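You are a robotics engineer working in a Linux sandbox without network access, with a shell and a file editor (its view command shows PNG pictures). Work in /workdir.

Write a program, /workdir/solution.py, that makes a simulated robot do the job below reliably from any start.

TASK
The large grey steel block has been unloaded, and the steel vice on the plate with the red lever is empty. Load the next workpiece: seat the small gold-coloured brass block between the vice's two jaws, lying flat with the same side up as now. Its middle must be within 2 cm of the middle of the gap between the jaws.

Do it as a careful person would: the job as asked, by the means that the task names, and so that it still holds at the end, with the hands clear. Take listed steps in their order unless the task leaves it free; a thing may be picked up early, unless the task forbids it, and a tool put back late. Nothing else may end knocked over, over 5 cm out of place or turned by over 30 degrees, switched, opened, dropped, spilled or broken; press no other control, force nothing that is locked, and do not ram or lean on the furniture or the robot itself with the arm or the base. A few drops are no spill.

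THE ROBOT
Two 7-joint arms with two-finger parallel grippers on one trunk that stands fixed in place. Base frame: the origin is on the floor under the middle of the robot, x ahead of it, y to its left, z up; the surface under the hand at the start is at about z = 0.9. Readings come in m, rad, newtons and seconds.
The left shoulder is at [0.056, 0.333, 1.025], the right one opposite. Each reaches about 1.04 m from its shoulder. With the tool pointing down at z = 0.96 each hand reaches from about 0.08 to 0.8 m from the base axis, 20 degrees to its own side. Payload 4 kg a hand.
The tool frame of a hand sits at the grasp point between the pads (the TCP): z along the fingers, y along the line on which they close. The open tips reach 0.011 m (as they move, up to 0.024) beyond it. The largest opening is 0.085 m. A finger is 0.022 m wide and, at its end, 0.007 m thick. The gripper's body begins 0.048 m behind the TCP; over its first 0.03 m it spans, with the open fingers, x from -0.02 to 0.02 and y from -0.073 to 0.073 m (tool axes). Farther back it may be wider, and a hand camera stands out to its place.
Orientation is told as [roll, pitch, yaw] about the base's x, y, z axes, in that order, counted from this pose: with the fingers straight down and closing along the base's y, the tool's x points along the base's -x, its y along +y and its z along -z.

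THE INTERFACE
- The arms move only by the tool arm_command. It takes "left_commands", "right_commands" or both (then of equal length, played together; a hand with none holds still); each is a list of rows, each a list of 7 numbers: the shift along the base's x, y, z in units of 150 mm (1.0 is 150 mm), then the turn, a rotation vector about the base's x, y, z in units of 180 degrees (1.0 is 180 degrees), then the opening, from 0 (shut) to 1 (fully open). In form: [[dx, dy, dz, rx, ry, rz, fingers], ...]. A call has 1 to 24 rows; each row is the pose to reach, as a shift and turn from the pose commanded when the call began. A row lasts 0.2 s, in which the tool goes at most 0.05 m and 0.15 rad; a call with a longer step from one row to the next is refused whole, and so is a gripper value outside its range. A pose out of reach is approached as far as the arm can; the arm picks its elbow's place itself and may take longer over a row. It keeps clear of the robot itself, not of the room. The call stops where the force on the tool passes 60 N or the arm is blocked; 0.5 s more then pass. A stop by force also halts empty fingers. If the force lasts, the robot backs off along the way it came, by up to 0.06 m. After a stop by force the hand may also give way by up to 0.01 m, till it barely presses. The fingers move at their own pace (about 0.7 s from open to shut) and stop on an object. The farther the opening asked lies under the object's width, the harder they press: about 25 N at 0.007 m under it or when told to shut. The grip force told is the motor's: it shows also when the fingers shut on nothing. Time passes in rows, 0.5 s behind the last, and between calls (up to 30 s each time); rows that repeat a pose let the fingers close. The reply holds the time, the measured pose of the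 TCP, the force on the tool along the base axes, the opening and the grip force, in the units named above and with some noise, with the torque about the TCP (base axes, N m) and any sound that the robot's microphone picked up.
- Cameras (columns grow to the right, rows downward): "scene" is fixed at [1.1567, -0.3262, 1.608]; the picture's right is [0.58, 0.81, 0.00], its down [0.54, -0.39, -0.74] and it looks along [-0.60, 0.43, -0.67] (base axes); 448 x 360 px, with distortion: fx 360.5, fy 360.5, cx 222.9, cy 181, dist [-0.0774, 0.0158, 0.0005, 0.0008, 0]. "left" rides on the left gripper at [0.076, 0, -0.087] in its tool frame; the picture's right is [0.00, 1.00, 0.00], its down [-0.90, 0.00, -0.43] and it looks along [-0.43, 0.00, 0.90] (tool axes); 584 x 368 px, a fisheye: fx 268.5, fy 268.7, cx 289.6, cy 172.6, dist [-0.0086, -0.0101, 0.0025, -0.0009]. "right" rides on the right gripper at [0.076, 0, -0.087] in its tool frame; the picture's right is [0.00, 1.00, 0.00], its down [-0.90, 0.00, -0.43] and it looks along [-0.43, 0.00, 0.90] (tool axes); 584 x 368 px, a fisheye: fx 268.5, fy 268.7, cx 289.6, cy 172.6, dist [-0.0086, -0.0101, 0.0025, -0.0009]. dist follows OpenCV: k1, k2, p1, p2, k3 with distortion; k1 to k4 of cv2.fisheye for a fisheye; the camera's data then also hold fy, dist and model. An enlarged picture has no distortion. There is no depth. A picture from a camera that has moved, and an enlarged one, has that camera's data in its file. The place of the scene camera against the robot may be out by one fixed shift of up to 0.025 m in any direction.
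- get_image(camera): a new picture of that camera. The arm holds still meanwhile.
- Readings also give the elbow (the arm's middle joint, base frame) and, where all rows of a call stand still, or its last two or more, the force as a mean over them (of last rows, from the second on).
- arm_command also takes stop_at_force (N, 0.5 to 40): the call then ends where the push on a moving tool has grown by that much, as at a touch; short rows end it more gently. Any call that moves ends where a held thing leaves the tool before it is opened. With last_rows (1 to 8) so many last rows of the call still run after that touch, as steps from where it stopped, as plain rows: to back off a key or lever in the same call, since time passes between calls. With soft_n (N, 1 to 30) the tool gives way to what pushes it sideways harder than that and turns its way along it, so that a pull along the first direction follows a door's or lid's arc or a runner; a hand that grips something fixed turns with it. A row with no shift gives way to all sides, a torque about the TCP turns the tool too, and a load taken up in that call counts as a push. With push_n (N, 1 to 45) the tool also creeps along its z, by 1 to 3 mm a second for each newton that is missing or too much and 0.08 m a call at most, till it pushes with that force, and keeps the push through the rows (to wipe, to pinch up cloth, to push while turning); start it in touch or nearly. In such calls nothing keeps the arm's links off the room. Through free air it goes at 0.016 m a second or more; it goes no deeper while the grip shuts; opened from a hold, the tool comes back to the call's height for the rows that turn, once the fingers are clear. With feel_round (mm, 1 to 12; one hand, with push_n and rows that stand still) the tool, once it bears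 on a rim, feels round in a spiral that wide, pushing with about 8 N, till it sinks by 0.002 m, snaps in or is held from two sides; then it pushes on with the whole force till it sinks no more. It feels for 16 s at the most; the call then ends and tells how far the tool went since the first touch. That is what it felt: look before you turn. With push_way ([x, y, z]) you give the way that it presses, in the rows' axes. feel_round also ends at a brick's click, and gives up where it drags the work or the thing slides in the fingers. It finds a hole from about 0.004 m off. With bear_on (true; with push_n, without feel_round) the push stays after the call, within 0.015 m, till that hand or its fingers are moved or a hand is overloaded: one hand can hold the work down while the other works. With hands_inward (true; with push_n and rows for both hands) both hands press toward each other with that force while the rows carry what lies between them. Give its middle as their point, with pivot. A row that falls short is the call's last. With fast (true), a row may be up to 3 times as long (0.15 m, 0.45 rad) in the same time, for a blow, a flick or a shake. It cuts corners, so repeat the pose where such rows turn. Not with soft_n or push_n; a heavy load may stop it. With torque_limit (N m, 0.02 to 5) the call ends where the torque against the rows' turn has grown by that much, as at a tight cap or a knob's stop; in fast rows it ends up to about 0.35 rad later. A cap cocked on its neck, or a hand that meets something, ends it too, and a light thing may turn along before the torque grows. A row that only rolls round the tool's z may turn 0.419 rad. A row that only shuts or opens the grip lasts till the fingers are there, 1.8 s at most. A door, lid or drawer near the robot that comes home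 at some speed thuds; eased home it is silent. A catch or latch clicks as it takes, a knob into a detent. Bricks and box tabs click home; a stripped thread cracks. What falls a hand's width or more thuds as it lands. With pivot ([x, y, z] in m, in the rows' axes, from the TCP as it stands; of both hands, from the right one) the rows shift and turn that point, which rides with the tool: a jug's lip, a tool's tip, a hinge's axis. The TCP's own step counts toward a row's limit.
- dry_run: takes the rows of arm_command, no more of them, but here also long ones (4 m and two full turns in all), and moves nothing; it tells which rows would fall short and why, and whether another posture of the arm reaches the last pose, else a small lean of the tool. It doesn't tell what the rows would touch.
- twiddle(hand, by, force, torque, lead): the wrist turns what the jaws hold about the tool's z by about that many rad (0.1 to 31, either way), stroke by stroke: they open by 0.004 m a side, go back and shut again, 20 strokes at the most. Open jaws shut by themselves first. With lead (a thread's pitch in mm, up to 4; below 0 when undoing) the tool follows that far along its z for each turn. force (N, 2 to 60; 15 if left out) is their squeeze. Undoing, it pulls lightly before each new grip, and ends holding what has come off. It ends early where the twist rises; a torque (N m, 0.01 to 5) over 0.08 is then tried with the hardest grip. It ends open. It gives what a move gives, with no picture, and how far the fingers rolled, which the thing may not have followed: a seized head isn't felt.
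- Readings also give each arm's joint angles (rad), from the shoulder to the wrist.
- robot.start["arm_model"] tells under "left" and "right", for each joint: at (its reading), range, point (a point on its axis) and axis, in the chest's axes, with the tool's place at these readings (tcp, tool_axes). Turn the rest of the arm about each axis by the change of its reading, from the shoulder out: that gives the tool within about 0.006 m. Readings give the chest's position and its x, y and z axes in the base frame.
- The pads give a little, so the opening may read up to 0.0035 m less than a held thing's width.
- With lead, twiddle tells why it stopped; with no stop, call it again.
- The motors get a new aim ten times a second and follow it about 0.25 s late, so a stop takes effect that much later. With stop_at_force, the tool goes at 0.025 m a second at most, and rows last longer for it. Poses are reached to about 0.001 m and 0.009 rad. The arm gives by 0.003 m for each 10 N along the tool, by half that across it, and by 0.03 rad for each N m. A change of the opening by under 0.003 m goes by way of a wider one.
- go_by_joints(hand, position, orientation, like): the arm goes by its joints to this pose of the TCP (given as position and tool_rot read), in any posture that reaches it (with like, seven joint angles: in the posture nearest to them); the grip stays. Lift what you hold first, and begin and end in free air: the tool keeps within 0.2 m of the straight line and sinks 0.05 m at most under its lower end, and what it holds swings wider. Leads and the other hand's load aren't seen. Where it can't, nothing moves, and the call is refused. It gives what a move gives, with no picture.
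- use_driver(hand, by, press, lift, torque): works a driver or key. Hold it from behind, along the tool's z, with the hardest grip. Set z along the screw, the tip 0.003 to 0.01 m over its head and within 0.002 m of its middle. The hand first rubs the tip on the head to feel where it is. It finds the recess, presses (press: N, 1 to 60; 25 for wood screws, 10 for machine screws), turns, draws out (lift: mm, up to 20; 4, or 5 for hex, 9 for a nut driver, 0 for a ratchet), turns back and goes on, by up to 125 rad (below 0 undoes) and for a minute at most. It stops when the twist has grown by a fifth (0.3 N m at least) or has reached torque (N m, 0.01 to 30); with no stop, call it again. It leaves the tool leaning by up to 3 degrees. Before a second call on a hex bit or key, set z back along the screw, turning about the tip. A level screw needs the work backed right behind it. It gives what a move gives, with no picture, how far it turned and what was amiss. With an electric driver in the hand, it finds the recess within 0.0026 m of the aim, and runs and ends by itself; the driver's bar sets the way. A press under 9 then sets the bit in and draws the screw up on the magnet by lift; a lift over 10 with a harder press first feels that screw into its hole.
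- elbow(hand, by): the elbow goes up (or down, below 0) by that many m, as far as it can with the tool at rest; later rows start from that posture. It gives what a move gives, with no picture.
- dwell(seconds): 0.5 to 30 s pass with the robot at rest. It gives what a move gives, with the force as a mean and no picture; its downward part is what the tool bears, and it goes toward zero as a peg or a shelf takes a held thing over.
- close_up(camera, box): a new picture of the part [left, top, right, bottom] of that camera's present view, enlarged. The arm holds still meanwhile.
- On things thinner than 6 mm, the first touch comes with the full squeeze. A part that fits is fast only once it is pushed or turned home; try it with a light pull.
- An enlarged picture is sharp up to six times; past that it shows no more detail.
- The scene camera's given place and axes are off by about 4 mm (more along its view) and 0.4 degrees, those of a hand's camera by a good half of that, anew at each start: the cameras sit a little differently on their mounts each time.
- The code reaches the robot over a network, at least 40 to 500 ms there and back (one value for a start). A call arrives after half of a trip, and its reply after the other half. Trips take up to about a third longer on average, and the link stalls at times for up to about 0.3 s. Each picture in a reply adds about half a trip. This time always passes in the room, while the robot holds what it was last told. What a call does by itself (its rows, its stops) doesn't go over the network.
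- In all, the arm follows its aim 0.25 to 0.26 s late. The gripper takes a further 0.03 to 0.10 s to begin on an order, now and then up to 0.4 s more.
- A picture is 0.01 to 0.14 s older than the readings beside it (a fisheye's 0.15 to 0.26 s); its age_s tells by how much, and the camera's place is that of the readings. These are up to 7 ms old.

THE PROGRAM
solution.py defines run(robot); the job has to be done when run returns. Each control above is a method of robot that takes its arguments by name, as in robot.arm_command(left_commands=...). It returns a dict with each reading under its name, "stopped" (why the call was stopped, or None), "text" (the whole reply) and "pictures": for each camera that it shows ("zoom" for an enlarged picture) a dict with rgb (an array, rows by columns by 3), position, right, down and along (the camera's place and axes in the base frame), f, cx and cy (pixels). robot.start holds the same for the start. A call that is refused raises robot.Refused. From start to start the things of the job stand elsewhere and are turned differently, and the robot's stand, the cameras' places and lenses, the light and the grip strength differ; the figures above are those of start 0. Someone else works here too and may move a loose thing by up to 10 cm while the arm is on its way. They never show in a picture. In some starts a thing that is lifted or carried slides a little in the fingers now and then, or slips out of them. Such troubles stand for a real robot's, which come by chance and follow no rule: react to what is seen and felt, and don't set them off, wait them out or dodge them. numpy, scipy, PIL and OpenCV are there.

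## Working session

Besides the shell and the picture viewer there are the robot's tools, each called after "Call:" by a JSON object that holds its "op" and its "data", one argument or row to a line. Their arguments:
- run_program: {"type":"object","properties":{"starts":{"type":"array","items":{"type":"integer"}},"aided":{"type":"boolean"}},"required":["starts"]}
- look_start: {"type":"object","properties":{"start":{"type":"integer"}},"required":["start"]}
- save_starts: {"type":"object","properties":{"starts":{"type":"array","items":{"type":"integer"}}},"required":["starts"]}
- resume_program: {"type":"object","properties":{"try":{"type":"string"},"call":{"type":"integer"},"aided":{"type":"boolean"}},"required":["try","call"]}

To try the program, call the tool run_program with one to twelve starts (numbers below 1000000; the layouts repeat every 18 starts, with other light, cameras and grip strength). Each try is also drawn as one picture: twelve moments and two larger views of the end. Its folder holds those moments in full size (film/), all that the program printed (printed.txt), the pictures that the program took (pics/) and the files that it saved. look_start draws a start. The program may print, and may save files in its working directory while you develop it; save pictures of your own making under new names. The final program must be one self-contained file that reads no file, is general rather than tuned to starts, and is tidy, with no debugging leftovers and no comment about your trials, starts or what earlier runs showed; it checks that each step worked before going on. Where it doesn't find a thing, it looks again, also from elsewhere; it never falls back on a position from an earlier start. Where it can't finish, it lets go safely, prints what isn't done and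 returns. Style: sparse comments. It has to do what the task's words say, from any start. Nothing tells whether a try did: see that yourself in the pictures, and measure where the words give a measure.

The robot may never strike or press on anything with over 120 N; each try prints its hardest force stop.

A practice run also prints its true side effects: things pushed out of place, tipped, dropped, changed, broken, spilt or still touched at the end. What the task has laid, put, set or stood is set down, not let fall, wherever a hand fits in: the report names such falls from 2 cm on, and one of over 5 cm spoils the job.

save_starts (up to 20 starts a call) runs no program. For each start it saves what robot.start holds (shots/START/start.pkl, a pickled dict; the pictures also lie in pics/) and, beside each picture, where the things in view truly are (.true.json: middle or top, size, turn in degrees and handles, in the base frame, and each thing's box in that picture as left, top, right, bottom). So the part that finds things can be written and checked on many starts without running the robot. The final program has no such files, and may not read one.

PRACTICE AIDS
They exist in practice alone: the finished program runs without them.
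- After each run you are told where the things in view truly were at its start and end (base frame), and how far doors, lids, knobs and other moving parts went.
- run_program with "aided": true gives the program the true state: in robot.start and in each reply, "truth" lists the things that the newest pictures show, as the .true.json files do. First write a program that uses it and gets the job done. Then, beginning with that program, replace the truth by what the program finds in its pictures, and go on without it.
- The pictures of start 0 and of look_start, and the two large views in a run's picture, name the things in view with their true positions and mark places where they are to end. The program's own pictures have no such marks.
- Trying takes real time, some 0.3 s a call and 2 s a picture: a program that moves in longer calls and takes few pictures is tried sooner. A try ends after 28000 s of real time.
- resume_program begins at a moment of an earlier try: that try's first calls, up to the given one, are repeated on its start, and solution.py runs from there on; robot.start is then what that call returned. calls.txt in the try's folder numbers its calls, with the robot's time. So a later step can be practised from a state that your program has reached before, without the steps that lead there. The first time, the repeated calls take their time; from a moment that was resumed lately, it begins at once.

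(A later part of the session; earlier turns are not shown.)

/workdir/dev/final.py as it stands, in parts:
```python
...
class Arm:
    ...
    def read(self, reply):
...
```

```bash
cd /workdir; cp dev/final.py solution.py; python -c "import ast;ast.parse(open('solution.py').read())"; grep -n "open(\|truth\|pickle\|imwrite" solution.py; md5sum solution.py dev/final.py
```

```text
2d728d18884ced7fc916560d9bd899d9  solution.py
2d728d18884ced7fc916560d9bd899d9  dev/final.py
```

Call:
{"op": "run_program", "data": {
  "starts": [200,201,202,203,204,205,206,207,208,209,210,211]
}}

```text
start 200: the program ran to its end; ended at 109 s after 47 calls; force stops 0; side effects: none; picture: runs/026_start200/film.png
truly, at the start (base frame, m): brass blank middle [0.623, 0.014, 0.915], turned -126.0 degrees; vice jaws top [0.9, 0.05, 1.012], turned -109.0 degrees; large grey steel block middle [0.33, 0.35, 0.983], turned -90.0 degrees; blue shop rag middle [0.572, 0.418, 0.901]; red T-handle vice wrench middle [0.58, -0.201, 0.912], turned -85.0 degrees; swarf tin middle [0.571, -0.32, 0.925], turned -90.0 degrees
truly, at the end (base frame, m): brass blank middle [0.901, 0.049, 1.027], turned 162.0 degrees; vice jaws top [0.9, 0.05, 1.012], turned -109.0 degrees; front vice jaw middle [0.86, 0.064, 0.996], slid to 0.0004 (shut -0.012, open 0.022); brass vice spindle middle [0.897, 0.051, 0.969], turned to -65.0 degrees (shut -3960.0, open 2160.0); steel centring vice middle [0.9, 0.05, 0.945], turned -109.0 degrees; back vice jaw middle [0.94, 0.036, 0.996], slid to 0.0004 (shut -0.012, open 0.022); red plate lock lever middle [0.831, -0.076, 0.923], turned to 0.0 degrees (shut 0.0, open 60.0); blue shop rag middle [0.572, 0.418, 0.901]; red T-handle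 vice wrench middle [0.58, -0.201, 0.912], turned -85.0 degrees; paint brush middle [0.561, -0.51, 0.908], turned -82.0 degrees
truly, parts that move: front vice jaw slides from -12 (shut) to 22 (open) mm: 0.4 at the start, 0.4 to 0.4 on the way, 0.4 at the end; brass vice spindle turns from -3960 (shut) to 2160 (open) degrees: -65 at the start, -65 to -65 on the way, -65 at the end; red plate lock lever turns from 0 (shut) to 60 (open) degrees: 0 at the start, 0 to 0 on the way, 0 at the end; back vice jaw slides from -12 (shut) to 22 (open) mm: 0.4 at the start, 0.4 to 0.4 on the way, 0.4 at the end
The brass block is seated between the jaws.

start 201: the program ran to its end; ended at 119 s after 48 calls; force stops 0; side effects: none; picture: runs/026_start201/film.png
truly, at the start (base frame, m): brass blank middle [0.479, -0.065, 0.915], turned -160.0 degrees; vice jaws top [0.9, 0.0, 1.012], turned -109.0 degrees; red T-handle vice wrench middle [0.508, -0.251, 0.912], turned -85.0 degrees; swarf tin middle [0.499, -0.37, 0.925], turned -90.0 degrees; swarf curl middle [0.492, -0.373, 0.909], turned -93.0 degrees; swarf curl middle [0.506, -0.37, 0.909], turned -87.0 degrees; large grey steel block middle [0.33, 0.3, 0.983], turned -90.0 degrees; swarf curl middle [0.519, -0.373, 0.909], turned -81.0 degrees; paint brush middle [0.489, -0.56, 0.908], turned -82.0 degrees; aluminium blank middle [0.669, -0.49, 0.92], turned -86.0 degrees
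truly, at the end (base frame, m): brass blank middle [0.9, 0.0, 1.027], turned 163.0 degrees; vice jaws top [0.9, 0.0, 1.012], turned -109.0 degrees; front vice jaw middle [0.86, 0.014, 0.996], slid to 0.0004 (shut -0.012, open 0.022); brass vice spindle middle [0.897, 0.001, 0.969], turned to -65.0 degrees (shut -3960.0, open 2160.0); steel centring vice middle [0.9, 0.0, 0.945], turned -109.0 degrees; back vice jaw middle [0.94, -0.014, 0.996], slid to 0.0004 (shut -0.012, open 0.022); red plate lock lever middle [0.831, -0.126, 0.923], turned to 0.0 degrees (shut 0.0, open 60.0); paint brush middle [0.489, -0.56, 0.908], turned -82.0 degrees; blue shop rag middle [0.572, 0.368, 0.901]; swarf tin middle [0.499, -0.37, 0.925], turned -90.0 degrees; swarf curl middle [0.492, -0.373, 0.909], turned -93.0 degrees; swarf curl middle [0.506, -0.37, 0.909], turned -87.0 degrees; swarf curl middle [0.519, -0.373, 0.909], turned -81.0 degrees; red T-handle vice wrench middle [0.508, -0.251, 0.912], turned -85.0 degrees
truly, parts that move: front vice jaw slides from -12 (shut) to 22 (open) mm: 0.4 at the start, 0.4 to 0.4 on the way, 0.4 at the end; brass vice spindle turns from -3960 (shut) to 2160 (open) degrees: -65 at the start, -65 to -65 on the way, -65 at the end; back vice jaw slides from -12 (shut) to 22 (open) mm: 0.4 at the start, 0.4 to 0.4 on the way, 0.4 at the end; red plate lock lever turns from 0 (shut) to 60 (open) degrees: 0 at the start, 0 to 0 on the way, 0 at the end
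The brass block is seated between the jaws.

start 202: the program ran to its end; ended at 184 s after 79 calls; force stops 0; side effects: none; picture: runs/026_start202/film.png
truly, at the start (base frame, m): brass blank middle [0.406, -0.037, 0.915], turned -3.0 degrees; vice jaws top [0.9, 0.0, 1.012], turned -109.0 degrees; large grey steel block middle [0.33, 0.3, 0.983], turned -90.0 degrees; red T-handle vice wrench middle [0.549, -0.083, 0.912], turned -85.0 degrees; swarf tin middle [0.54, -0.202, 0.925], turned -90.0 degrees; paint brush middle [0.53, -0.392, 0.908], turned -82.0 degrees; blue shop rag middle [0.572, 0.368, 0.901]
truly, at the end (base frame, m): brass blank middle [0.9, 0.0, 1.027], turned -17.0 degrees; vice jaws top [0.9, 0.0, 1.012], turned -109.0 degrees; front vice jaw middle [0.86, 0.014, 0.996], slid to 0.0004 (shut -0.012, open 0.022); brass vice spindle middle [0.897, 0.001, 0.969], turned to -65.0 degrees (shut -3960.0, open 2160.0); steel centring vice middle [0.9, 0.0, 0.945], turned -109.0 degrees; back vice jaw middle [0.94, -0.014, 0.996], slid to 0.0004 (shut -0.012, open 0.022); red plate lock lever middle [0.831, -0.126, 0.923], turned to 0.0 degrees (shut 0.0, open 60.0); red T-handle vice wrench middle [0.549, -0.083, 0.912], turned -85.0 degrees; swarf curl middle [0.56, -0.205, 0.909], turned -81.0 degrees; swarf tin middle [0.54, -0.202, 0.925], turned -90.0 degrees; swarf curl middle [0.547, -0.202, 0.909], turned -87.0 degrees; swarf curl middle [0.533, -0.205, 0.909], turned -93.0 degrees; blue shop rag middle [0.572, 0.368, 0.901]; aluminium blank middle [0.71, -0.322, 0.92], turned -86.0 degrees; paint brush middle [0.53, -0.392, 0.908], turned -82.0 degrees
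truly, parts that move: front vice jaw slides from -12 (shut) to 22 (open) mm: 0.4 at the start, 0.4 to 0.4 on the way, 0.4 at the end; brass vice spindle turns from -3960 (shut) to 2160 (open) degrees: -65 at the start, -65 to -65 on the way, -65 at the end; back vice jaw slides from -12 (shut) to 22 (open) mm: 0.4 at the start, 0.4 to 0.4 on the way, 0.4 at the end; red plate lock lever turns from 0 (shut) to 60 (open) degrees: 0 at the start, 0 to 0 on the way, 0 at the end
The brass block is seated between the jaws.

start 203: the program ran to its end; ended at 127 s after 51 calls; force stops 0; side effects: none; picture: runs/026_start203/film.png
truly, at the start (base frame, m): brass blank middle [0.276, 0.019, 0.915], turned 167.0 degrees; vice jaws top [0.9, 0.0, 1.012], turned -109.0 degrees; large grey steel block middle [0.33, 0.3, 0.983], turned -90.0 degrees; red T-handle vice wrench middle [0.549, -0.183, 0.912], turned -85.0 degrees; swarf tin middle [0.54, -0.302, 0.925], turned -90.0 degrees; blue shop rag middle [0.572, 0.368, 0.901]
truly, at the end (base frame, m): brass blank middle [0.9, -0.001, 1.027], turned 163.0 degrees; vice jaws top [0.9, 0.0, 1.012], turned -109.0 degrees; front vice jaw middle [0.86, 0.014, 0.996], slid to 0.0004 (shut -0.012, open 0.022); brass vice spindle middle [0.897, 0.001, 0.969], turned to -65.0 degrees (shut -3960.0, open 2160.0); steel centring vice middle [0.9, 0.0, 0.945], turned -109.0 degrees; back vice jaw middle [0.94, -0.014, 0.996], slid to 0.0004 (shut -0.012, open 0.022); red plate lock lever middle [0.831, -0.126, 0.923], turned to 0.0 degrees (shut 0.0, open 60.0); red T-handle vice wrench middle [0.549, -0.183, 0.912], turned -85.0 degrees; blue shop rag middle [0.572, 0.368, 0.901]; paint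 brush middle [0.53, -0.492, 0.908], turned -82.0 degrees; swarf curl middle [0.56, -0.305, 0.909], turned -81.0 degrees; swarf tin middle [0.54, -0.302, 0.925], turned -90.0 degrees; swarf curl middle [0.547, -0.302, 0.909], turned -87.0 degrees
truly, parts that move: front vice jaw slides from -12 (shut) to 22 (open) mm: 0.4 at the start, 0.4 to 0.4 on the way, 0.4 at the end; brass vice spindle turns from -3960 (shut) to 2160 (open) degrees: -65 at the start, -65 to -65 on the way, -65 at the end; back vice jaw slides from -12 (shut) to 22 (open) mm: 0.4 at the start, 0.4 to 0.4 on the way, 0.4 at the end; red plate lock lever turns from 0 (shut) to 60 (open) degrees: 0 at the start, 0 to 0 on the way, 0 at the end
The brass block is seated between the jaws.

start 204: the program ran to its end; ended at 154 s after 68 calls; force stops 0; side effects: none; picture: runs/026_start204/film.png
truly, at the start (base frame, m): brass blank middle [0.475, 0.081, 0.915], turned -99.0 degrees; vice jaws top [0.9, 0.0, 1.012], turned -109.0 degrees; large grey steel block middle [0.33, 0.3, 0.983], turned -90.0 degrees; red T-handle vice wrench middle [0.472, -0.251, 0.912], turned -85.0 degrees; blue shop rag middle [0.572, 0.368, 0.901]; swarf tin middle [0.463, -0.37, 0.925], turned -90.0 degrees; swarf curl middle [0.456, -0.373, 0.909], turned -93.0 degrees; swarf curl middle [0.47, -0.37, 0.909], turned -87.0 degrees; swarf curl middle [0.483, -0.373, 0.909], turned -81.0 degrees
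truly, at the end (base frame, m): brass blank middle [0.9, 0.0, 1.027], turned -17.0 degrees; vice jaws top [0.9, 0.0, 1.012], turned -109.0 degrees; front vice jaw middle [0.86, 0.014, 0.996], slid to 0.0004 (shut -0.012, open 0.022); brass vice spindle middle [0.897, 0.001, 0.969], turned to -65.0 degrees (shut -3960.0, open 2160.0); steel centring vice middle [0.9, 0.0, 0.945], turned -109.0 degrees; back vice jaw middle [0.94, -0.014, 0.996], slid to 0.0004 (shut -0.012, open 0.022); red plate lock lever middle [0.831, -0.126, 0.923], turned to 0.0 degrees (shut 0.0, open 60.0); paint brush middle [0.453, -0.56, 0.908], turned -82.0 degrees; blue shop rag middle [0.572, 0.368, 0.901]; swarf curl middle [0.443, -0.37, 0.909], turned -99.0 degrees; swarf tin middle [0.463, -0.37, 0.925], turned -90.0 degrees; swarf curl middle [0.456, -0.373, 0.909], turned -93.0 degrees; swarf curl middle [0.47, -0.37, 0.909], turned -87.0 degrees; swarf curl middle [0.483, -0.373, 0.909], turned -81.0 degrees
truly, parts that move: front vice jaw slides from -12 (shut) to 22 (open) mm: 0.4 at the start, 0.4 to 0.4 on the way, 0.4 at the end; brass vice spindle turns from -3960 (shut) to 2160 (open) degrees: -65 at the start, -65 to -65 on the way, -65 at the end; back vice jaw slides from -12 (shut) to 22 (open) mm: 0.4 at the start, 0.4 to 0.4 on the way, 0.4 at the end; red plate lock lever turns from 0 (shut) to 60 (open) degrees: 0 at the start, 0 to 0 on the way, 0 at the end
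The brass block is seated between the jaws.

start 205: the program ran to its end; ended at 129 s after 52 calls; force stops 0; side effects: none; picture: runs/026_start205/film.png
truly, at the start (base frame, m): brass blank middle [0.483, 0.178, 0.915], turned -23.0 degrees; vice jaws top [0.9, 0.0, 1.012], turned -109.0 degrees; large grey steel block middle [0.33, 0.3, 0.983], turned -90.0 degrees; red T-handle vice wrench middle [0.549, -0.191, 0.912], turned -85.0 degrees; swarf curl middle [0.52, -0.31, 0.909], turned -99.0 degrees; swarf tin middle [0.54, -0.31, 0.925], turned -90.0 degrees; swarf curl middle [0.533, -0.313, 0.909], turned -93.0 degrees; swarf curl middle [0.547, -0.31, 0.909], turned -87.0 degrees; swarf curl middle [0.56, -0.313, 0.909], turned -81.0 degrees; blue shop rag middle [0.572, 0.368, 0.901]
truly, at the end (base frame, m): brass blank middle [0.9, -0.001, 1.027], turned -17.0 degrees; vice jaws top [0.9, 0.0, 1.012], turned -109.0 degrees; front vice jaw middle [0.86, 0.014, 0.996], slid to 0.0004 (shut -0.012, open 0.022); brass vice spindle middle [0.897, 0.001, 0.969], turned to -65.0 degrees (shut -3960.0, open 2160.0); steel centring vice middle [0.9, 0.0, 0.945], turned -109.0 degrees; back vice jaw middle [0.94, -0.014, 0.996], slid to 0.0004 (shut -0.012, open 0.022); red plate lock lever middle [0.831, -0.126, 0.923], turned to 0.0 degrees (shut 0.0, open 60.0); red T-handle vice wrench middle [0.549, -0.191, 0.912], turned -85.0 degrees; blue shop rag middle [0.572, 0.368, 0.901]; paint brush middle [0.53, -0.5, 0.908], turned -82.0 degrees; swarf curl middle [0.56, -0.313, 0.909], turned -81.0 degrees; swarf tin middle [0.54, -0.31, 0.925], turned -90.0 degrees; swarf curl middle [0.547, -0.31, 0.909], turned -87.0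 degrees
truly, parts that move: front vice jaw slides from -12 (shut) to 22 (open) mm: 0.4 at the start, 0.4 to 0.4 on the way, 0.4 at the end; brass vice spindle turns from -3960 (shut) to 2160 (open) degrees: -65 at the start, -65 to -65 on the way, -65 at the end; back vice jaw slides from -12 (shut) to 22 (open) mm: 0.4 at the start, 0.4 to 0.4 on the way, 0.4 at the end; red plate lock lever turns from 0 (shut) to 60 (open) degrees: 0 at the start, 0 to 0 on the way, 0 at the end
The brass block is seated between the jaws.

start 206: the program ran to its end; ended at 111 s after 48 calls; force stops 0; side effects: none; picture: runs/026_start206/film.png
truly, at the start (base frame, m): brass blank middle [0.436, -0.041, 0.915], turned 2.0 degrees; vice jaws top [0.9, -0.05, 1.012], turned -109.0 degrees; large grey steel block middle [0.33, 0.25, 0.983], turned -90.0 degrees; red T-handle vice wrench middle [0.598, -0.301, 0.912], turned -85.0 degrees; swarf tin middle [0.589, -0.42, 0.925], turned -90.0 degrees; swarf curl middle [0.609, -0.423, 0.909], turned -81.0 degrees; blue shop rag middle [0.572, 0.318, 0.901]
truly, at the end (base frame, m): brass blank middle [0.9, -0.05, 1.027], turned -17.0 degrees; vice jaws top [0.9, -0.05, 1.012], turned -109.0 degrees; front vice jaw middle [0.86, -0.036, 0.996], slid to 0.0004 (shut -0.012, open 0.022); brass vice spindle middle [0.897, -0.049, 0.969], turned to -65.0 degrees (shut -3960.0, open 2160.0); steel centring vice middle [0.9, -0.05, 0.945], turned -109.0 degrees; back vice jaw middle [0.94, -0.064, 0.996], slid to 0.0004 (shut -0.012, open 0.022); red plate lock lever middle [0.831, -0.176, 0.923], turned to 0.0 degrees (shut 0.0, open 60.0); red T-handle vice wrench middle [0.598, -0.301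, 0.912], turned -85.0 degrees; blue shop rag middle [0.572, 0.318, 0.901]
truly, parts that move: front vice jaw slides from -12 (shut) to 22 (open) mm: 0.4 at the start, 0.4 to 0.4 on the way, 0.4 at the end; brass vice spindle turns from -3960 (shut) to 2160 (open) degrees: -65 at the start, -65 to -65 on the way, -65 at the end; back vice jaw slides from -12 (shut) to 22 (open) mm: 0.4 at the start, 0.4 to 0.4 on the way, 0.4 at the end; red plate lock lever turns from 0 (shut) to 60 (open) degrees: 0 at the start, 0 to 0 on the way, 0 at the end
The brass block is seated between the jaws.

start 207: the program ran to its end; ended at 138 s after 60 calls; force stops 0; side effects: none; picture: runs/026_start207/film.png
truly, at the start (base frame, m): brass blank middle [0.36, 0.0, 0.915], turned -98.0 degrees; vice jaws top [0.9, 0.05, 1.012], turned -109.0 degrees; red T-handle vice wrench middle [0.549, -0.147, 0.912], turned -85.0 degrees; large grey steel block middle [0.33, 0.35, 0.983], turned -90.0 degrees; swarf tin middle [0.54, -0.266, 0.925], turned -90.0 degrees
truly, at the end (base frame, m): brass blank middle [0.9, 0.05, 1.027], turned -17.0 degrees; vice jaws top [0.9, 0.05, 1.012], turned -109.0 degrees; front vice jaw middle [0.86, 0.064, 0.996], slid to 0.0004 (shut -0.012, open 0.022); brass vice spindle middle [0.897, 0.051, 0.969], turned to -65.0 degrees (shut -3960.0, open 2160.0); steel centring vice middle [0.9, 0.05, 0.945], turned -109.0 degrees; back vice jaw middle [0.94, 0.036, 0.996], slid to 0.0004 (shut -0.012, open 0.022); red plate lock lever middle [0.831, -0.076, 0.923], turned to 0.0 degrees (shut 0.0, open 60.0); red T-handle vice wrench middle [0.549, -0.147, 0.912], turned -85.0 degrees; blue shop rag middle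 [0.572, 0.418, 0.901]; paint brush middle [0.53, -0.456, 0.908], turned -82.0 degrees
truly, parts that move: front vice jaw slides from -12 (shut) to 22 (open) mm: 0.4 at the start, 0.4 to 0.4 on the way, 0.4 at the end; brass vice spindle turns from -3960 (shut) to 2160 (open) degrees: -65 at the start, -65 to -65 on the way, -65 at the end; red plate lock lever turns from 0 (shut) to 60 (open) degrees: 0 at the start, 0 to 0 on the way, 0 at the end; back vice jaw slides from -12 (shut) to 22 (open) mm: 0.4 at the start, 0.4 to 0.4 on the way, 0.4 at the end
The brass block is seated between the jaws.

start 208: the program ran to its end; ended at 123 s after 48 calls; force stops 0; side effects: none; picture: runs/026_start208/film.png
truly, at the start (base frame, m): brass blank middle [0.273, -0.073, 0.915], turned -132.0 degrees; vice jaws top [0.9, 0.0, 1.012], turned -109.0 degrees; swarf tin middle [0.54, -0.248, 0.925], turned -90.0 degrees; red T-handle vice wrench middle [0.549, -0.129, 0.912], turned -85.0 degrees; swarf curl middle [0.533, -0.251, 0.909], turned -93.0 degrees; swarf curl middle [0.547, -0.248, 0.909], turned -87.0 degrees; swarf curl middle [0.56, -0.251, 0.909], turned -81.0 degrees; large grey steel block middle [0.33, 0.3, 0.983], turned -90.0 degrees; paint brush middle [0.53, -0.438, 0.908], turned -82.0 degrees; aluminium blank middle [0.71, -0.368, 0.92], turned -86.0 degrees; blue shop rag middle [0.572, 0.368, 0.901]
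truly, at the end (base frame, m): brass blank middle [0.901, -0.001, 1.027], turned 163.0 degrees; vice jaws top [0.9, 0.0, 1.012], turned -109.0 degrees; front vice jaw middle [0.86, 0.014, 0.996], slid to 0.0004 (shut -0.012, open 0.022); brass vice spindle middle [0.897, 0.001, 0.969], turned to -65.0 degrees (shut -3960.0, open 2160.0); steel centring vice middle [0.9, 0.0, 0.945], turned -109.0 degrees; back vice jaw middle [0.94, -0.014, 0.996], slid to 0.0004 (shut -0.012, open 0.022); red plate lock lever middle [0.831, -0.126, 0.923], turned to 0.0 degrees (shut 0.0, open 60.0); red T-handle vice wrench middle [0.549, -0.129, 0.912], turned -85.0 degrees; swarf curl middle [0.56, -0.251, 0.909], turned -81.0 degrees; blue shop rag middle [0.572, 0.368, 0.901]; swarf tin middle [0.54, -0.248, 0.925], turned -90.0 degrees; swarf curl middle [0.547, -0.248, 0.909], turned -87.0 degrees; swarf curl middle [0.533, -0.251, 0.909], turned -93.0 degrees; paint brush middle [0.53, -0.438, 0.908], turned -82.0 degrees
truly, parts that move: front vice jaw slides from -12 (shut) to 22 (open) mm: 0.4 at the start, 0.4 to 0.4 on the way, 0.4 at the end; brass vice spindle turns from -3960 (shut) to 2160 (open) degrees: -65 at the start, -65 to -65 on the way, -65 at the end; back vice jaw slides from -12 (shut) to 22 (open) mm: 0.4 at the start, 0.4 to 0.4 on the way, 0.4 at the end; red plate lock lever turns from 0 (shut) to 60 (open) degrees: 0 at the start, 0 to 0 on the way, 0 at the end
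The brass block is seated between the jaws.

start 209: the program ran to its end; ended at 148 s after 58 calls; force stops 0; side effects: none; picture: runs/026_start209/film.png
truly, at the start (base frame, m): brass blank middle [0.298, -0.064, 0.915], turned 178.0 degrees; vice jaws top [0.9, 0.05, 1.012], turned -109.0 degrees; swarf tin middle [0.54, -0.19, 0.925], turned -90.0 degrees; swarf curl middle [0.533, -0.193, 0.909], turned -93.0 degrees; swarf curl middle [0.547, -0.19, 0.909], turned -87.0 degrees; swarf curl middle [0.56, -0.193, 0.909], turned -81.0 degrees; red T-handle vice wrench middle [0.549, -0.071, 0.912], turned -85.0 degrees; large grey steel block middle [0.33, 0.35, 0.983], turned -90.0 degrees; paint brush middle [0.53, -0.38, 0.908], turned -82.0 degrees; aluminium blank middle [0.71, -0.31, 0.92], turned -86.0 degrees; blue shop rag middle [0.572, 0.418, 0.901]; aluminium blank middle [0.7, -0.43, 0.92], turned -96.0 degrees; front vice jaw middle [0.86, 0.064, 0.996], slid to 0.0004 (shut -0.012, open 0.022)
truly, at the end (base frame, m): brass blank middle [0.901, 0.05, 1.027], turned 163.0 degrees; vice jaws top [0.9, 0.05, 1.012], turned -109.0 degrees; front vice jaw middle [0.86, 0.064, 0.996], slid to 0.0004 (shut -0.012, open 0.022); brass vice spindle middle [0.897, 0.051, 0.969], turned to -65.0 degrees (shut -3960.0, open 2160.0); steel centring vice middle [0.9, 0.05, 0.945], turned -109.0 degrees; back vice jaw middle [0.94, 0.036, 0.996], slid to 0.0004 (shut -0.012, open 0.022); red plate lock lever middle [0.831, -0.076, 0.923], turned to 0.0 degrees (shut 0.0, open 60.0); red T-handle vice wrench middle [0.549, -0.071, 0.912], turned -85.0 degrees; swarf curl middle [0.56, -0.193, 0.909], turned -81.0 degrees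; swarf tin middle [0.54, -0.19, 0.925], turned -90.0 degrees; swarf curl middle [0.547, -0.19, 0.909], turned -87.0 degrees; blue shop rag middle [0.572, 0.418, 0.901]; swarf curl middle [0.533, -0.193, 0.909], turned -93.0 degrees; paint brush middle [0.53, -0.38, 0.908], turned -82.0 degrees
truly, parts that move: front vice jaw slides from -12 (shut) to 22 (open) mm: 0.4 at the start, 0.4 to 0.4 on the way, 0.4 at the end; brass vice spindle turns from -3960 (shut) to 2160 (open) degrees: -65 at the start, -65 to -65 on the way, -65 at the end; red plate lock lever turns from 0 (shut) to 60 (open) degrees: 0 at the start, 0 to 0 on the way, 0 at the end; back vice jaw slides from -12 (shut) to 22 (open) mm: 0.4 at the start, 0.4 to 0.4 on the way, 0.4 at the end
The brass block is seated between the jaws.

start 210: the program ran to its end; ended at 121 s after 48 calls; force stops 0; side effects: none; picture: runs/026_start210/film.png
truly, at the start (base frame, m): brass blank middle [0.364, -0.083, 0.915], turned 137.0 degrees; vice jaws top [0.9, 0.0, 1.012], turned -109.0 degrees; large grey steel block middle [0.33, 0.3, 0.983], turned -90.0 degrees; red T-handle vice wrench middle [0.549, -0.17, 0.912], turned -85.0 degrees; swarf tin middle [0.54, -0.289, 0.925], turned -90.0 degrees; swarf curl middle [0.533, -0.292, 0.909], turned -93.0 degrees; swarf curl middle [0.547, -0.289, 0.909], turned -87.0 degrees; swarf curl middle [0.56, -0.292, 0.909], turned -81.0 degrees; blue shop rag middle [0.572, 0.368, 0.901]; paint brush middle [0.53, -0.479, 0.908], turned -82.0 degrees; aluminium blank middle [0.71, -0.409, 0.92], turned -86.0 degrees
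truly, at the end (base frame, m): brass blank middle [0.9, 0.001, 1.027], turned 163.0 degrees; vice jaws top [0.9, 0.0, 1.012], turned -109.0 degrees; front vice jaw middle [0.86, 0.014, 0.996], slid to 0.0004 (shut -0.012, open 0.022); brass vice spindle middle [0.897, 0.001, 0.969], turned to -65.0 degrees (shut -3960.0, open 2160.0); steel centring vice middle [0.9, 0.0, 0.945], turned -109.0 degrees; back vice jaw middle [0.94, -0.014, 0.996], slid to 0.0004 (shut -0.012, open 0.022); red plate lock lever middle [0.831, -0.126, 0.923], turned to 0.0 degrees (shut 0.0, open 60.0); red T-handle vice wrench middle [0.549, -0.17, 0.912], turned -85.0 degrees; blue shop rag middle [0.572, 0.368, 0.901]; paint brush middle [0.53, -0.479, 0.908], turned -82.0 degrees; swarf curl middle [0.56, -0.292, 0.909], turned -81.0 degrees; swarf tin middle [0.54, -0.289, 0.925], turned -90.0 degrees; swarf curl middle [0.547, -0.289, 0.909], turned -87.0 degrees; swarf curl middle [0.533, -0.292, 0.909], turned -93.0 degrees
truly, parts that move: front vice jaw slides from -12 (shut) to 22 (open) mm: 0.4 at the start, 0.4 to 0.4 on the way, 0.4 at the end; brass vice spindle turns from -3960 (shut) to 2160 (open) degrees: -65 at the start, -65 to -65 on the way, -65 at the end; back vice jaw slides from -12 (shut) to 22 (open) mm: 0.4 at the start, 0.4 to 0.4 on the way, 0.4 at the end; red plate lock lever turns from 0 (shut) to 60 (open) degrees: 0 at the start, 0 to 0 on the way, 0 at the end
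The brass block is seated between the jaws.

start 211: the program ran to its end; ended at 147 s after 56 calls; force stops 0; side effects: none; picture: runs/026_start211/film.png
truly, at the start (base frame, m): brass blank middle [0.562, 0.078, 0.915], turned -112.0 degrees; vice jaws top [0.95, 0.0, 1.012], turned -109.0 degrees; large grey steel block middle [0.38, 0.3, 0.983], turned -90.0 degrees; red T-handle vice wrench middle [0.599, -0.108, 0.912], turned -85.0 degrees; swarf tin middle [0.59, -0.227, 0.925], turned -90.0 degrees; blue shop rag middle [0.622, 0.368, 0.901]
truly, at the end (base frame, m): brass blank middle [0.95, 0.0, 1.027], turned -18.0 degrees; vice jaws top [0.95, 0.0, 1.012], turned -109.0 degrees; front vice jaw middle [0.91, 0.014, 0.996], slid to 0.0004 (shut -0.012, open 0.022); brass vice spindle middle [0.947, 0.001, 0.969], turned to -65.0 degrees (shut -3960.0, open 2160.0); steel centring vice middle [0.95, 0.0, 0.945], turned -109.0 degrees; back vice jaw middle [0.99, -0.014, 0.996], slid to 0.0004 (shut -0.012, open 0.022); red plate lock lever middle [0.881, -0.126, 0.923], turned to 0.0 degrees (shut 0.0, open 60.0); red T-handle vice wrench middle [0.599, -0.108, 0.912], turned -85.0 degrees; swarf curl middle [0.61, -0.23, 0.909], turned -81.0 degrees; swarf tin middle [0.59, -0.227, 0.925], turned -90.0 degrees; swarf curl middle [0.597, -0.227, 0.909], turned -87.0 degrees; swarf curl middle [0.583, -0.23, 0.909], turned -93.0 degrees; blue shop rag middle [0.622, 0.368, 0.901]; aluminium blank middle [0.76, -0.347, 0.92], turned -86.0 degrees
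truly, parts that move: front vice jaw slides from -12 (shut) to 22 (open) mm: 0.4 at the start, 0.4 to 0.4 on the way, 0.4 at the end; brass vice spindle turns from -3960 (shut) to 2160 (open) degrees: -65 at the start, -65 to -65 on the way, -65 at the end; red plate lock lever turns from 0 (shut) to 60 (open) degrees: 0 at the start, 0 to 0 on the way, 0 at the end; back vice jaw slides from -12 (shut) to 22 (open) mm: 0.4 at the start, 0.4 to 0.4 on the way, 0.4 at the end
The brass block is seated between the jaws.
```

```bash
cd /workdir/runs; ls 026_start202; cat 026_start202/calls.txt | cut -c1-220; for s in 200 201 202 203 204 205 206 207 208 209 210 211; do echo $s $(wc -l < 026_start$s/calls.txt) $(grep -ci "left the tool\|thud\|slip" 026_start$s/calls.txt); done
```

```text
calls.txt
film
film.png
pics
printed.txt
solution.py
1 4.1 s arm_command
2 5.3 s arm_command
3 15.5 s go_by_joints
4 16.9 s arm_command
5 17.3 s get_image
6 20.0 s arm_command
7 20.2 s get_image
8 22.9 s arm_command
9 23.2 s get_image
10 23.6 s get_image
11 32.5 s arm_command
12 32.8 s close_up
13 36.0 s arm_command
14 36.2 s close_up
15 41.7 s arm_command
16 45.5 s arm_command
17 45.7 s get_image
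18 51.1 s arm_command
19 53.0 s arm_command
20 54.9 s arm_command
21 59.1 s arm_command
22 61.1 s arm_command
23 62.5 s arm_command
24 62.8 s get_image
25 67.1 s arm_command
26 67.4 s get_image
27 73.6 s arm_command
28 75.5 s arm_command
29 75.7 s close_up
30 78.2 s arm_command
31 81.1 s arm_command
32 82.8 s arm_command
33 85.0 s arm_command
34 85.2 s get_image
35 90.5 s arm_command
36 90.8 s get_image
37 96.6 s arm_command
38 96.8 s get_image
39 103.2 s arm_command
40 105.0 s arm_command
41 105.3 s close_up
42 107.7 s arm_command
43 109.9 s arm_command
44 111.5 s arm_command
45 113.3 s arm_command
46 114.7 s arm_command
47 114.9 s get_image
48 119.3 s arm_command
49 119.6 s get_image
50 126.5 s arm_command
51 128.4 s arm_command
52 128.8 s close_up
53 131.8 s arm_command
54 133.4 s arm_command
55 135.1 s arm_command
56 136.5 s arm_command
57 136.8 s get_image
58 141.1 s arm_command
59 141.3 s get_image
60 148.2 s arm_command
61 150.1 s arm_command
62 150.3 s close_up
63 152.8 s arm_command
64 154.1 s arm_command
65 154.4 s close_up
66 157.4 s arm_command
67 157.7 s close_up
68 160.3 s arm_command
69 164.3 s arm_command
70 168.2 s arm_command
71 168.5 s close_up
72 171.8 s arm_command
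73 174.4 s arm_command
74 174.6 s close_up
75 177.1 s arm_command
76 179.0 s arm_command
77 181.0 s arm_command
78 181.3 s close_up
79 184.3 s arm_command
200 47 0
201 48 0
202 79 0
203 51 0
204 68 0
205 52 0
206 48 0
207 60 0
208 48 0
209 58 0
210 48 0
211 56 0
```

View /workdir/runs/026_start202/film.png

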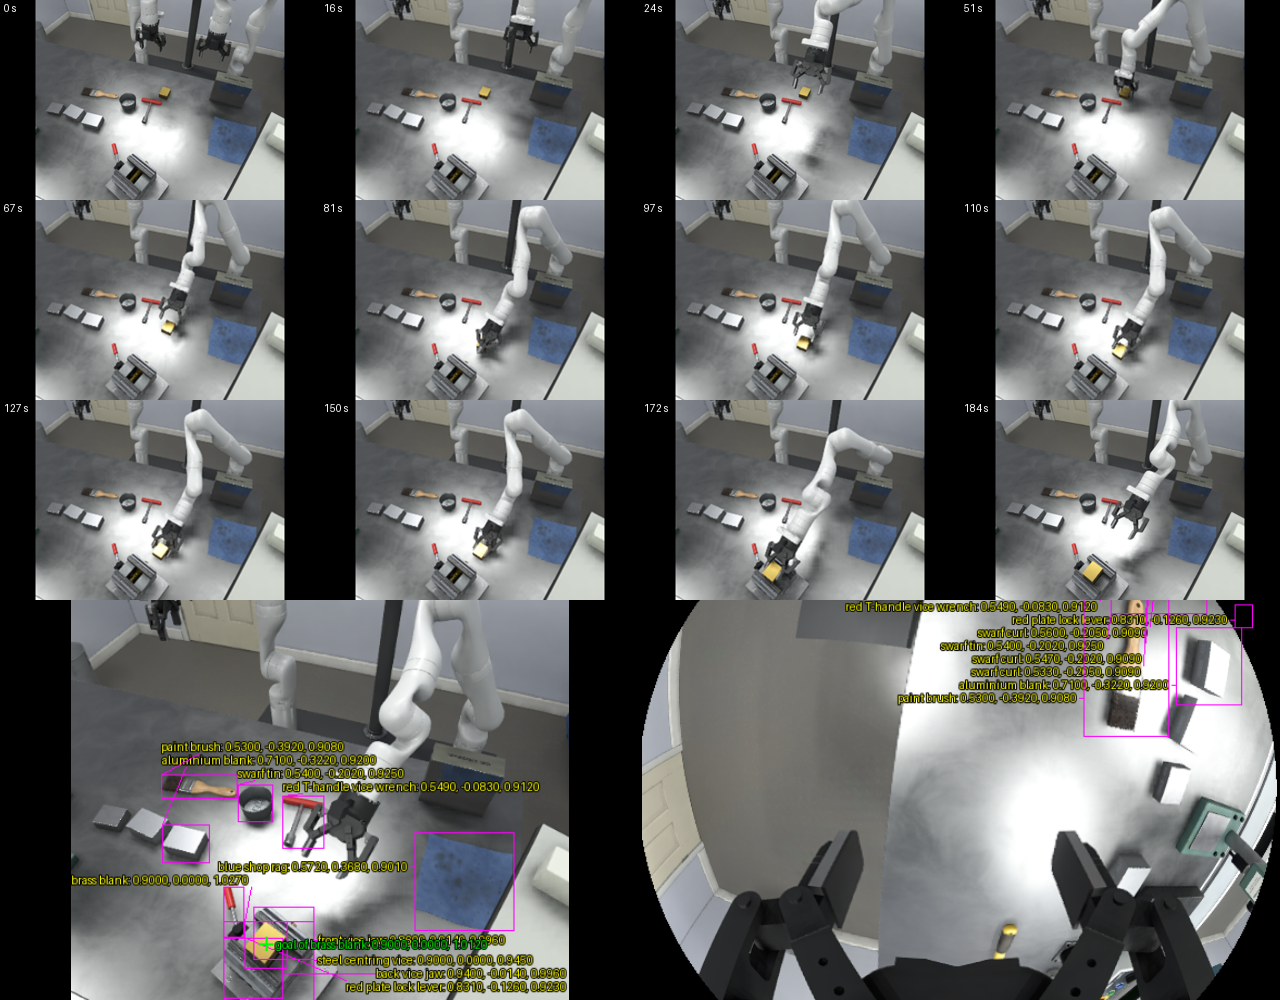

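```bash
cd /workdir/runs; ls 026_start202/pics | grep png | tr '\n' ' '; echo; cat > /tmp/m.py <<'E'
import sys,glob,cv2,numpy as np,os
for s in sys.argv[1:]:
    fs=[f for f in sorted(glob.glob(f'/workdir/runs/026_start{s}/pics/*.png')) if int(os.path.basename(f)[:3])>0]
    ims=[]
    for f in fs:
        if 'scene' in f or 'right' in f: continue
        im=cv2.imread(f); h,w=im.shape[:2]; k=min(260/w,190/h); im=cv2.resize(im,None,fx=k,fy=k,interpolation=cv2.INTER_AREA)
        c=np.zeros((190,260,3),np.uint8); c[:im.shape[0],:im.shape[1]]=im[:190,:260]
        cv2.putText(c,os.path.basename(f)[:-4],(2,14),0,0.5,(0,255,0),1); ims.append(c)
    ims=ims[5:]
    while len(ims)%5: ims.append(np.zeros_like(ims[0]))
    cv2.imwrite(f'/tmp/m{s}.png',np.vstack([np.hstack(ims[i:i+5]) for i in range(0,len(ims),5)]))
E
python /tmp/m.py 202 204 207 209 211; for s in 200 201 203 204 205 206 207 208 209 210 211; do echo $s $(awk '{print $4}' 026_start$s/calls.txt | tail -n +15 | sed 's/arm_command/a/;s/get_image/I/;s/close_up/Z/;s/go_by_joints/J/;s/elbow/E/' | tr -d '\n'); done
```

```text
000_left.png 000_right.png 000_scene.png 007_left.png 009_left.png 012_left.png 013_scene.png 016_zoom.png 018_zoom.png 022_left.png 031_left.png 034_left.png 038_zoom.png 044_left.png 047_left.png 050_left.png 054_zoom.png 061_left.png 064_left.png 068_zoom.png 074_left.png 077_left.png 081_zoom.png 084_zoom.png 086_zoom.png 091_zoom.png 095_zoom.png 099_zoom.png 
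200 aaIaaaaaaaIaIaaZaaZaZaaaZaaZaaaZa
201 aaIaaaaaaaIaIaaZaaZaZaaaZaaaZaaaZa
203 aaIaaaaaaaIaIaaZaaZaZaaaZaaaaaaZaaaZa
204 aaIaaaaaaaIaIaaZaaZaaIaIaaZaaaaIaIaaZaaZaZaaaZaaZaaaZa
205 aaIaIaaaaaaaIaIaaZaaZaZaaaZaaaaaZaaaZa
206 aaIaaaaaaaIaIaaZaaZaZaaaZaaaZaaaZa
207 aaIaaaaaaaIaIaaZaaaaaIaIaaZaaZaZaaaZaaaaZaaaZa
208 aaIaaaaaaaIaIaaZaaZaZaaaZaaaZaaaZa
209 aaIaaaaaaaaIaIaaZaaaaIaIaaZaaZaZaaaZaaZaaaZa
210 aaIaaaaaaaIaIaaZaaZaZaaaZaaaZaaaZa
211 aaEIaaaIaEIaaaaaaaIaEIaaZaaZaZaaaZaaZaaaZa
```

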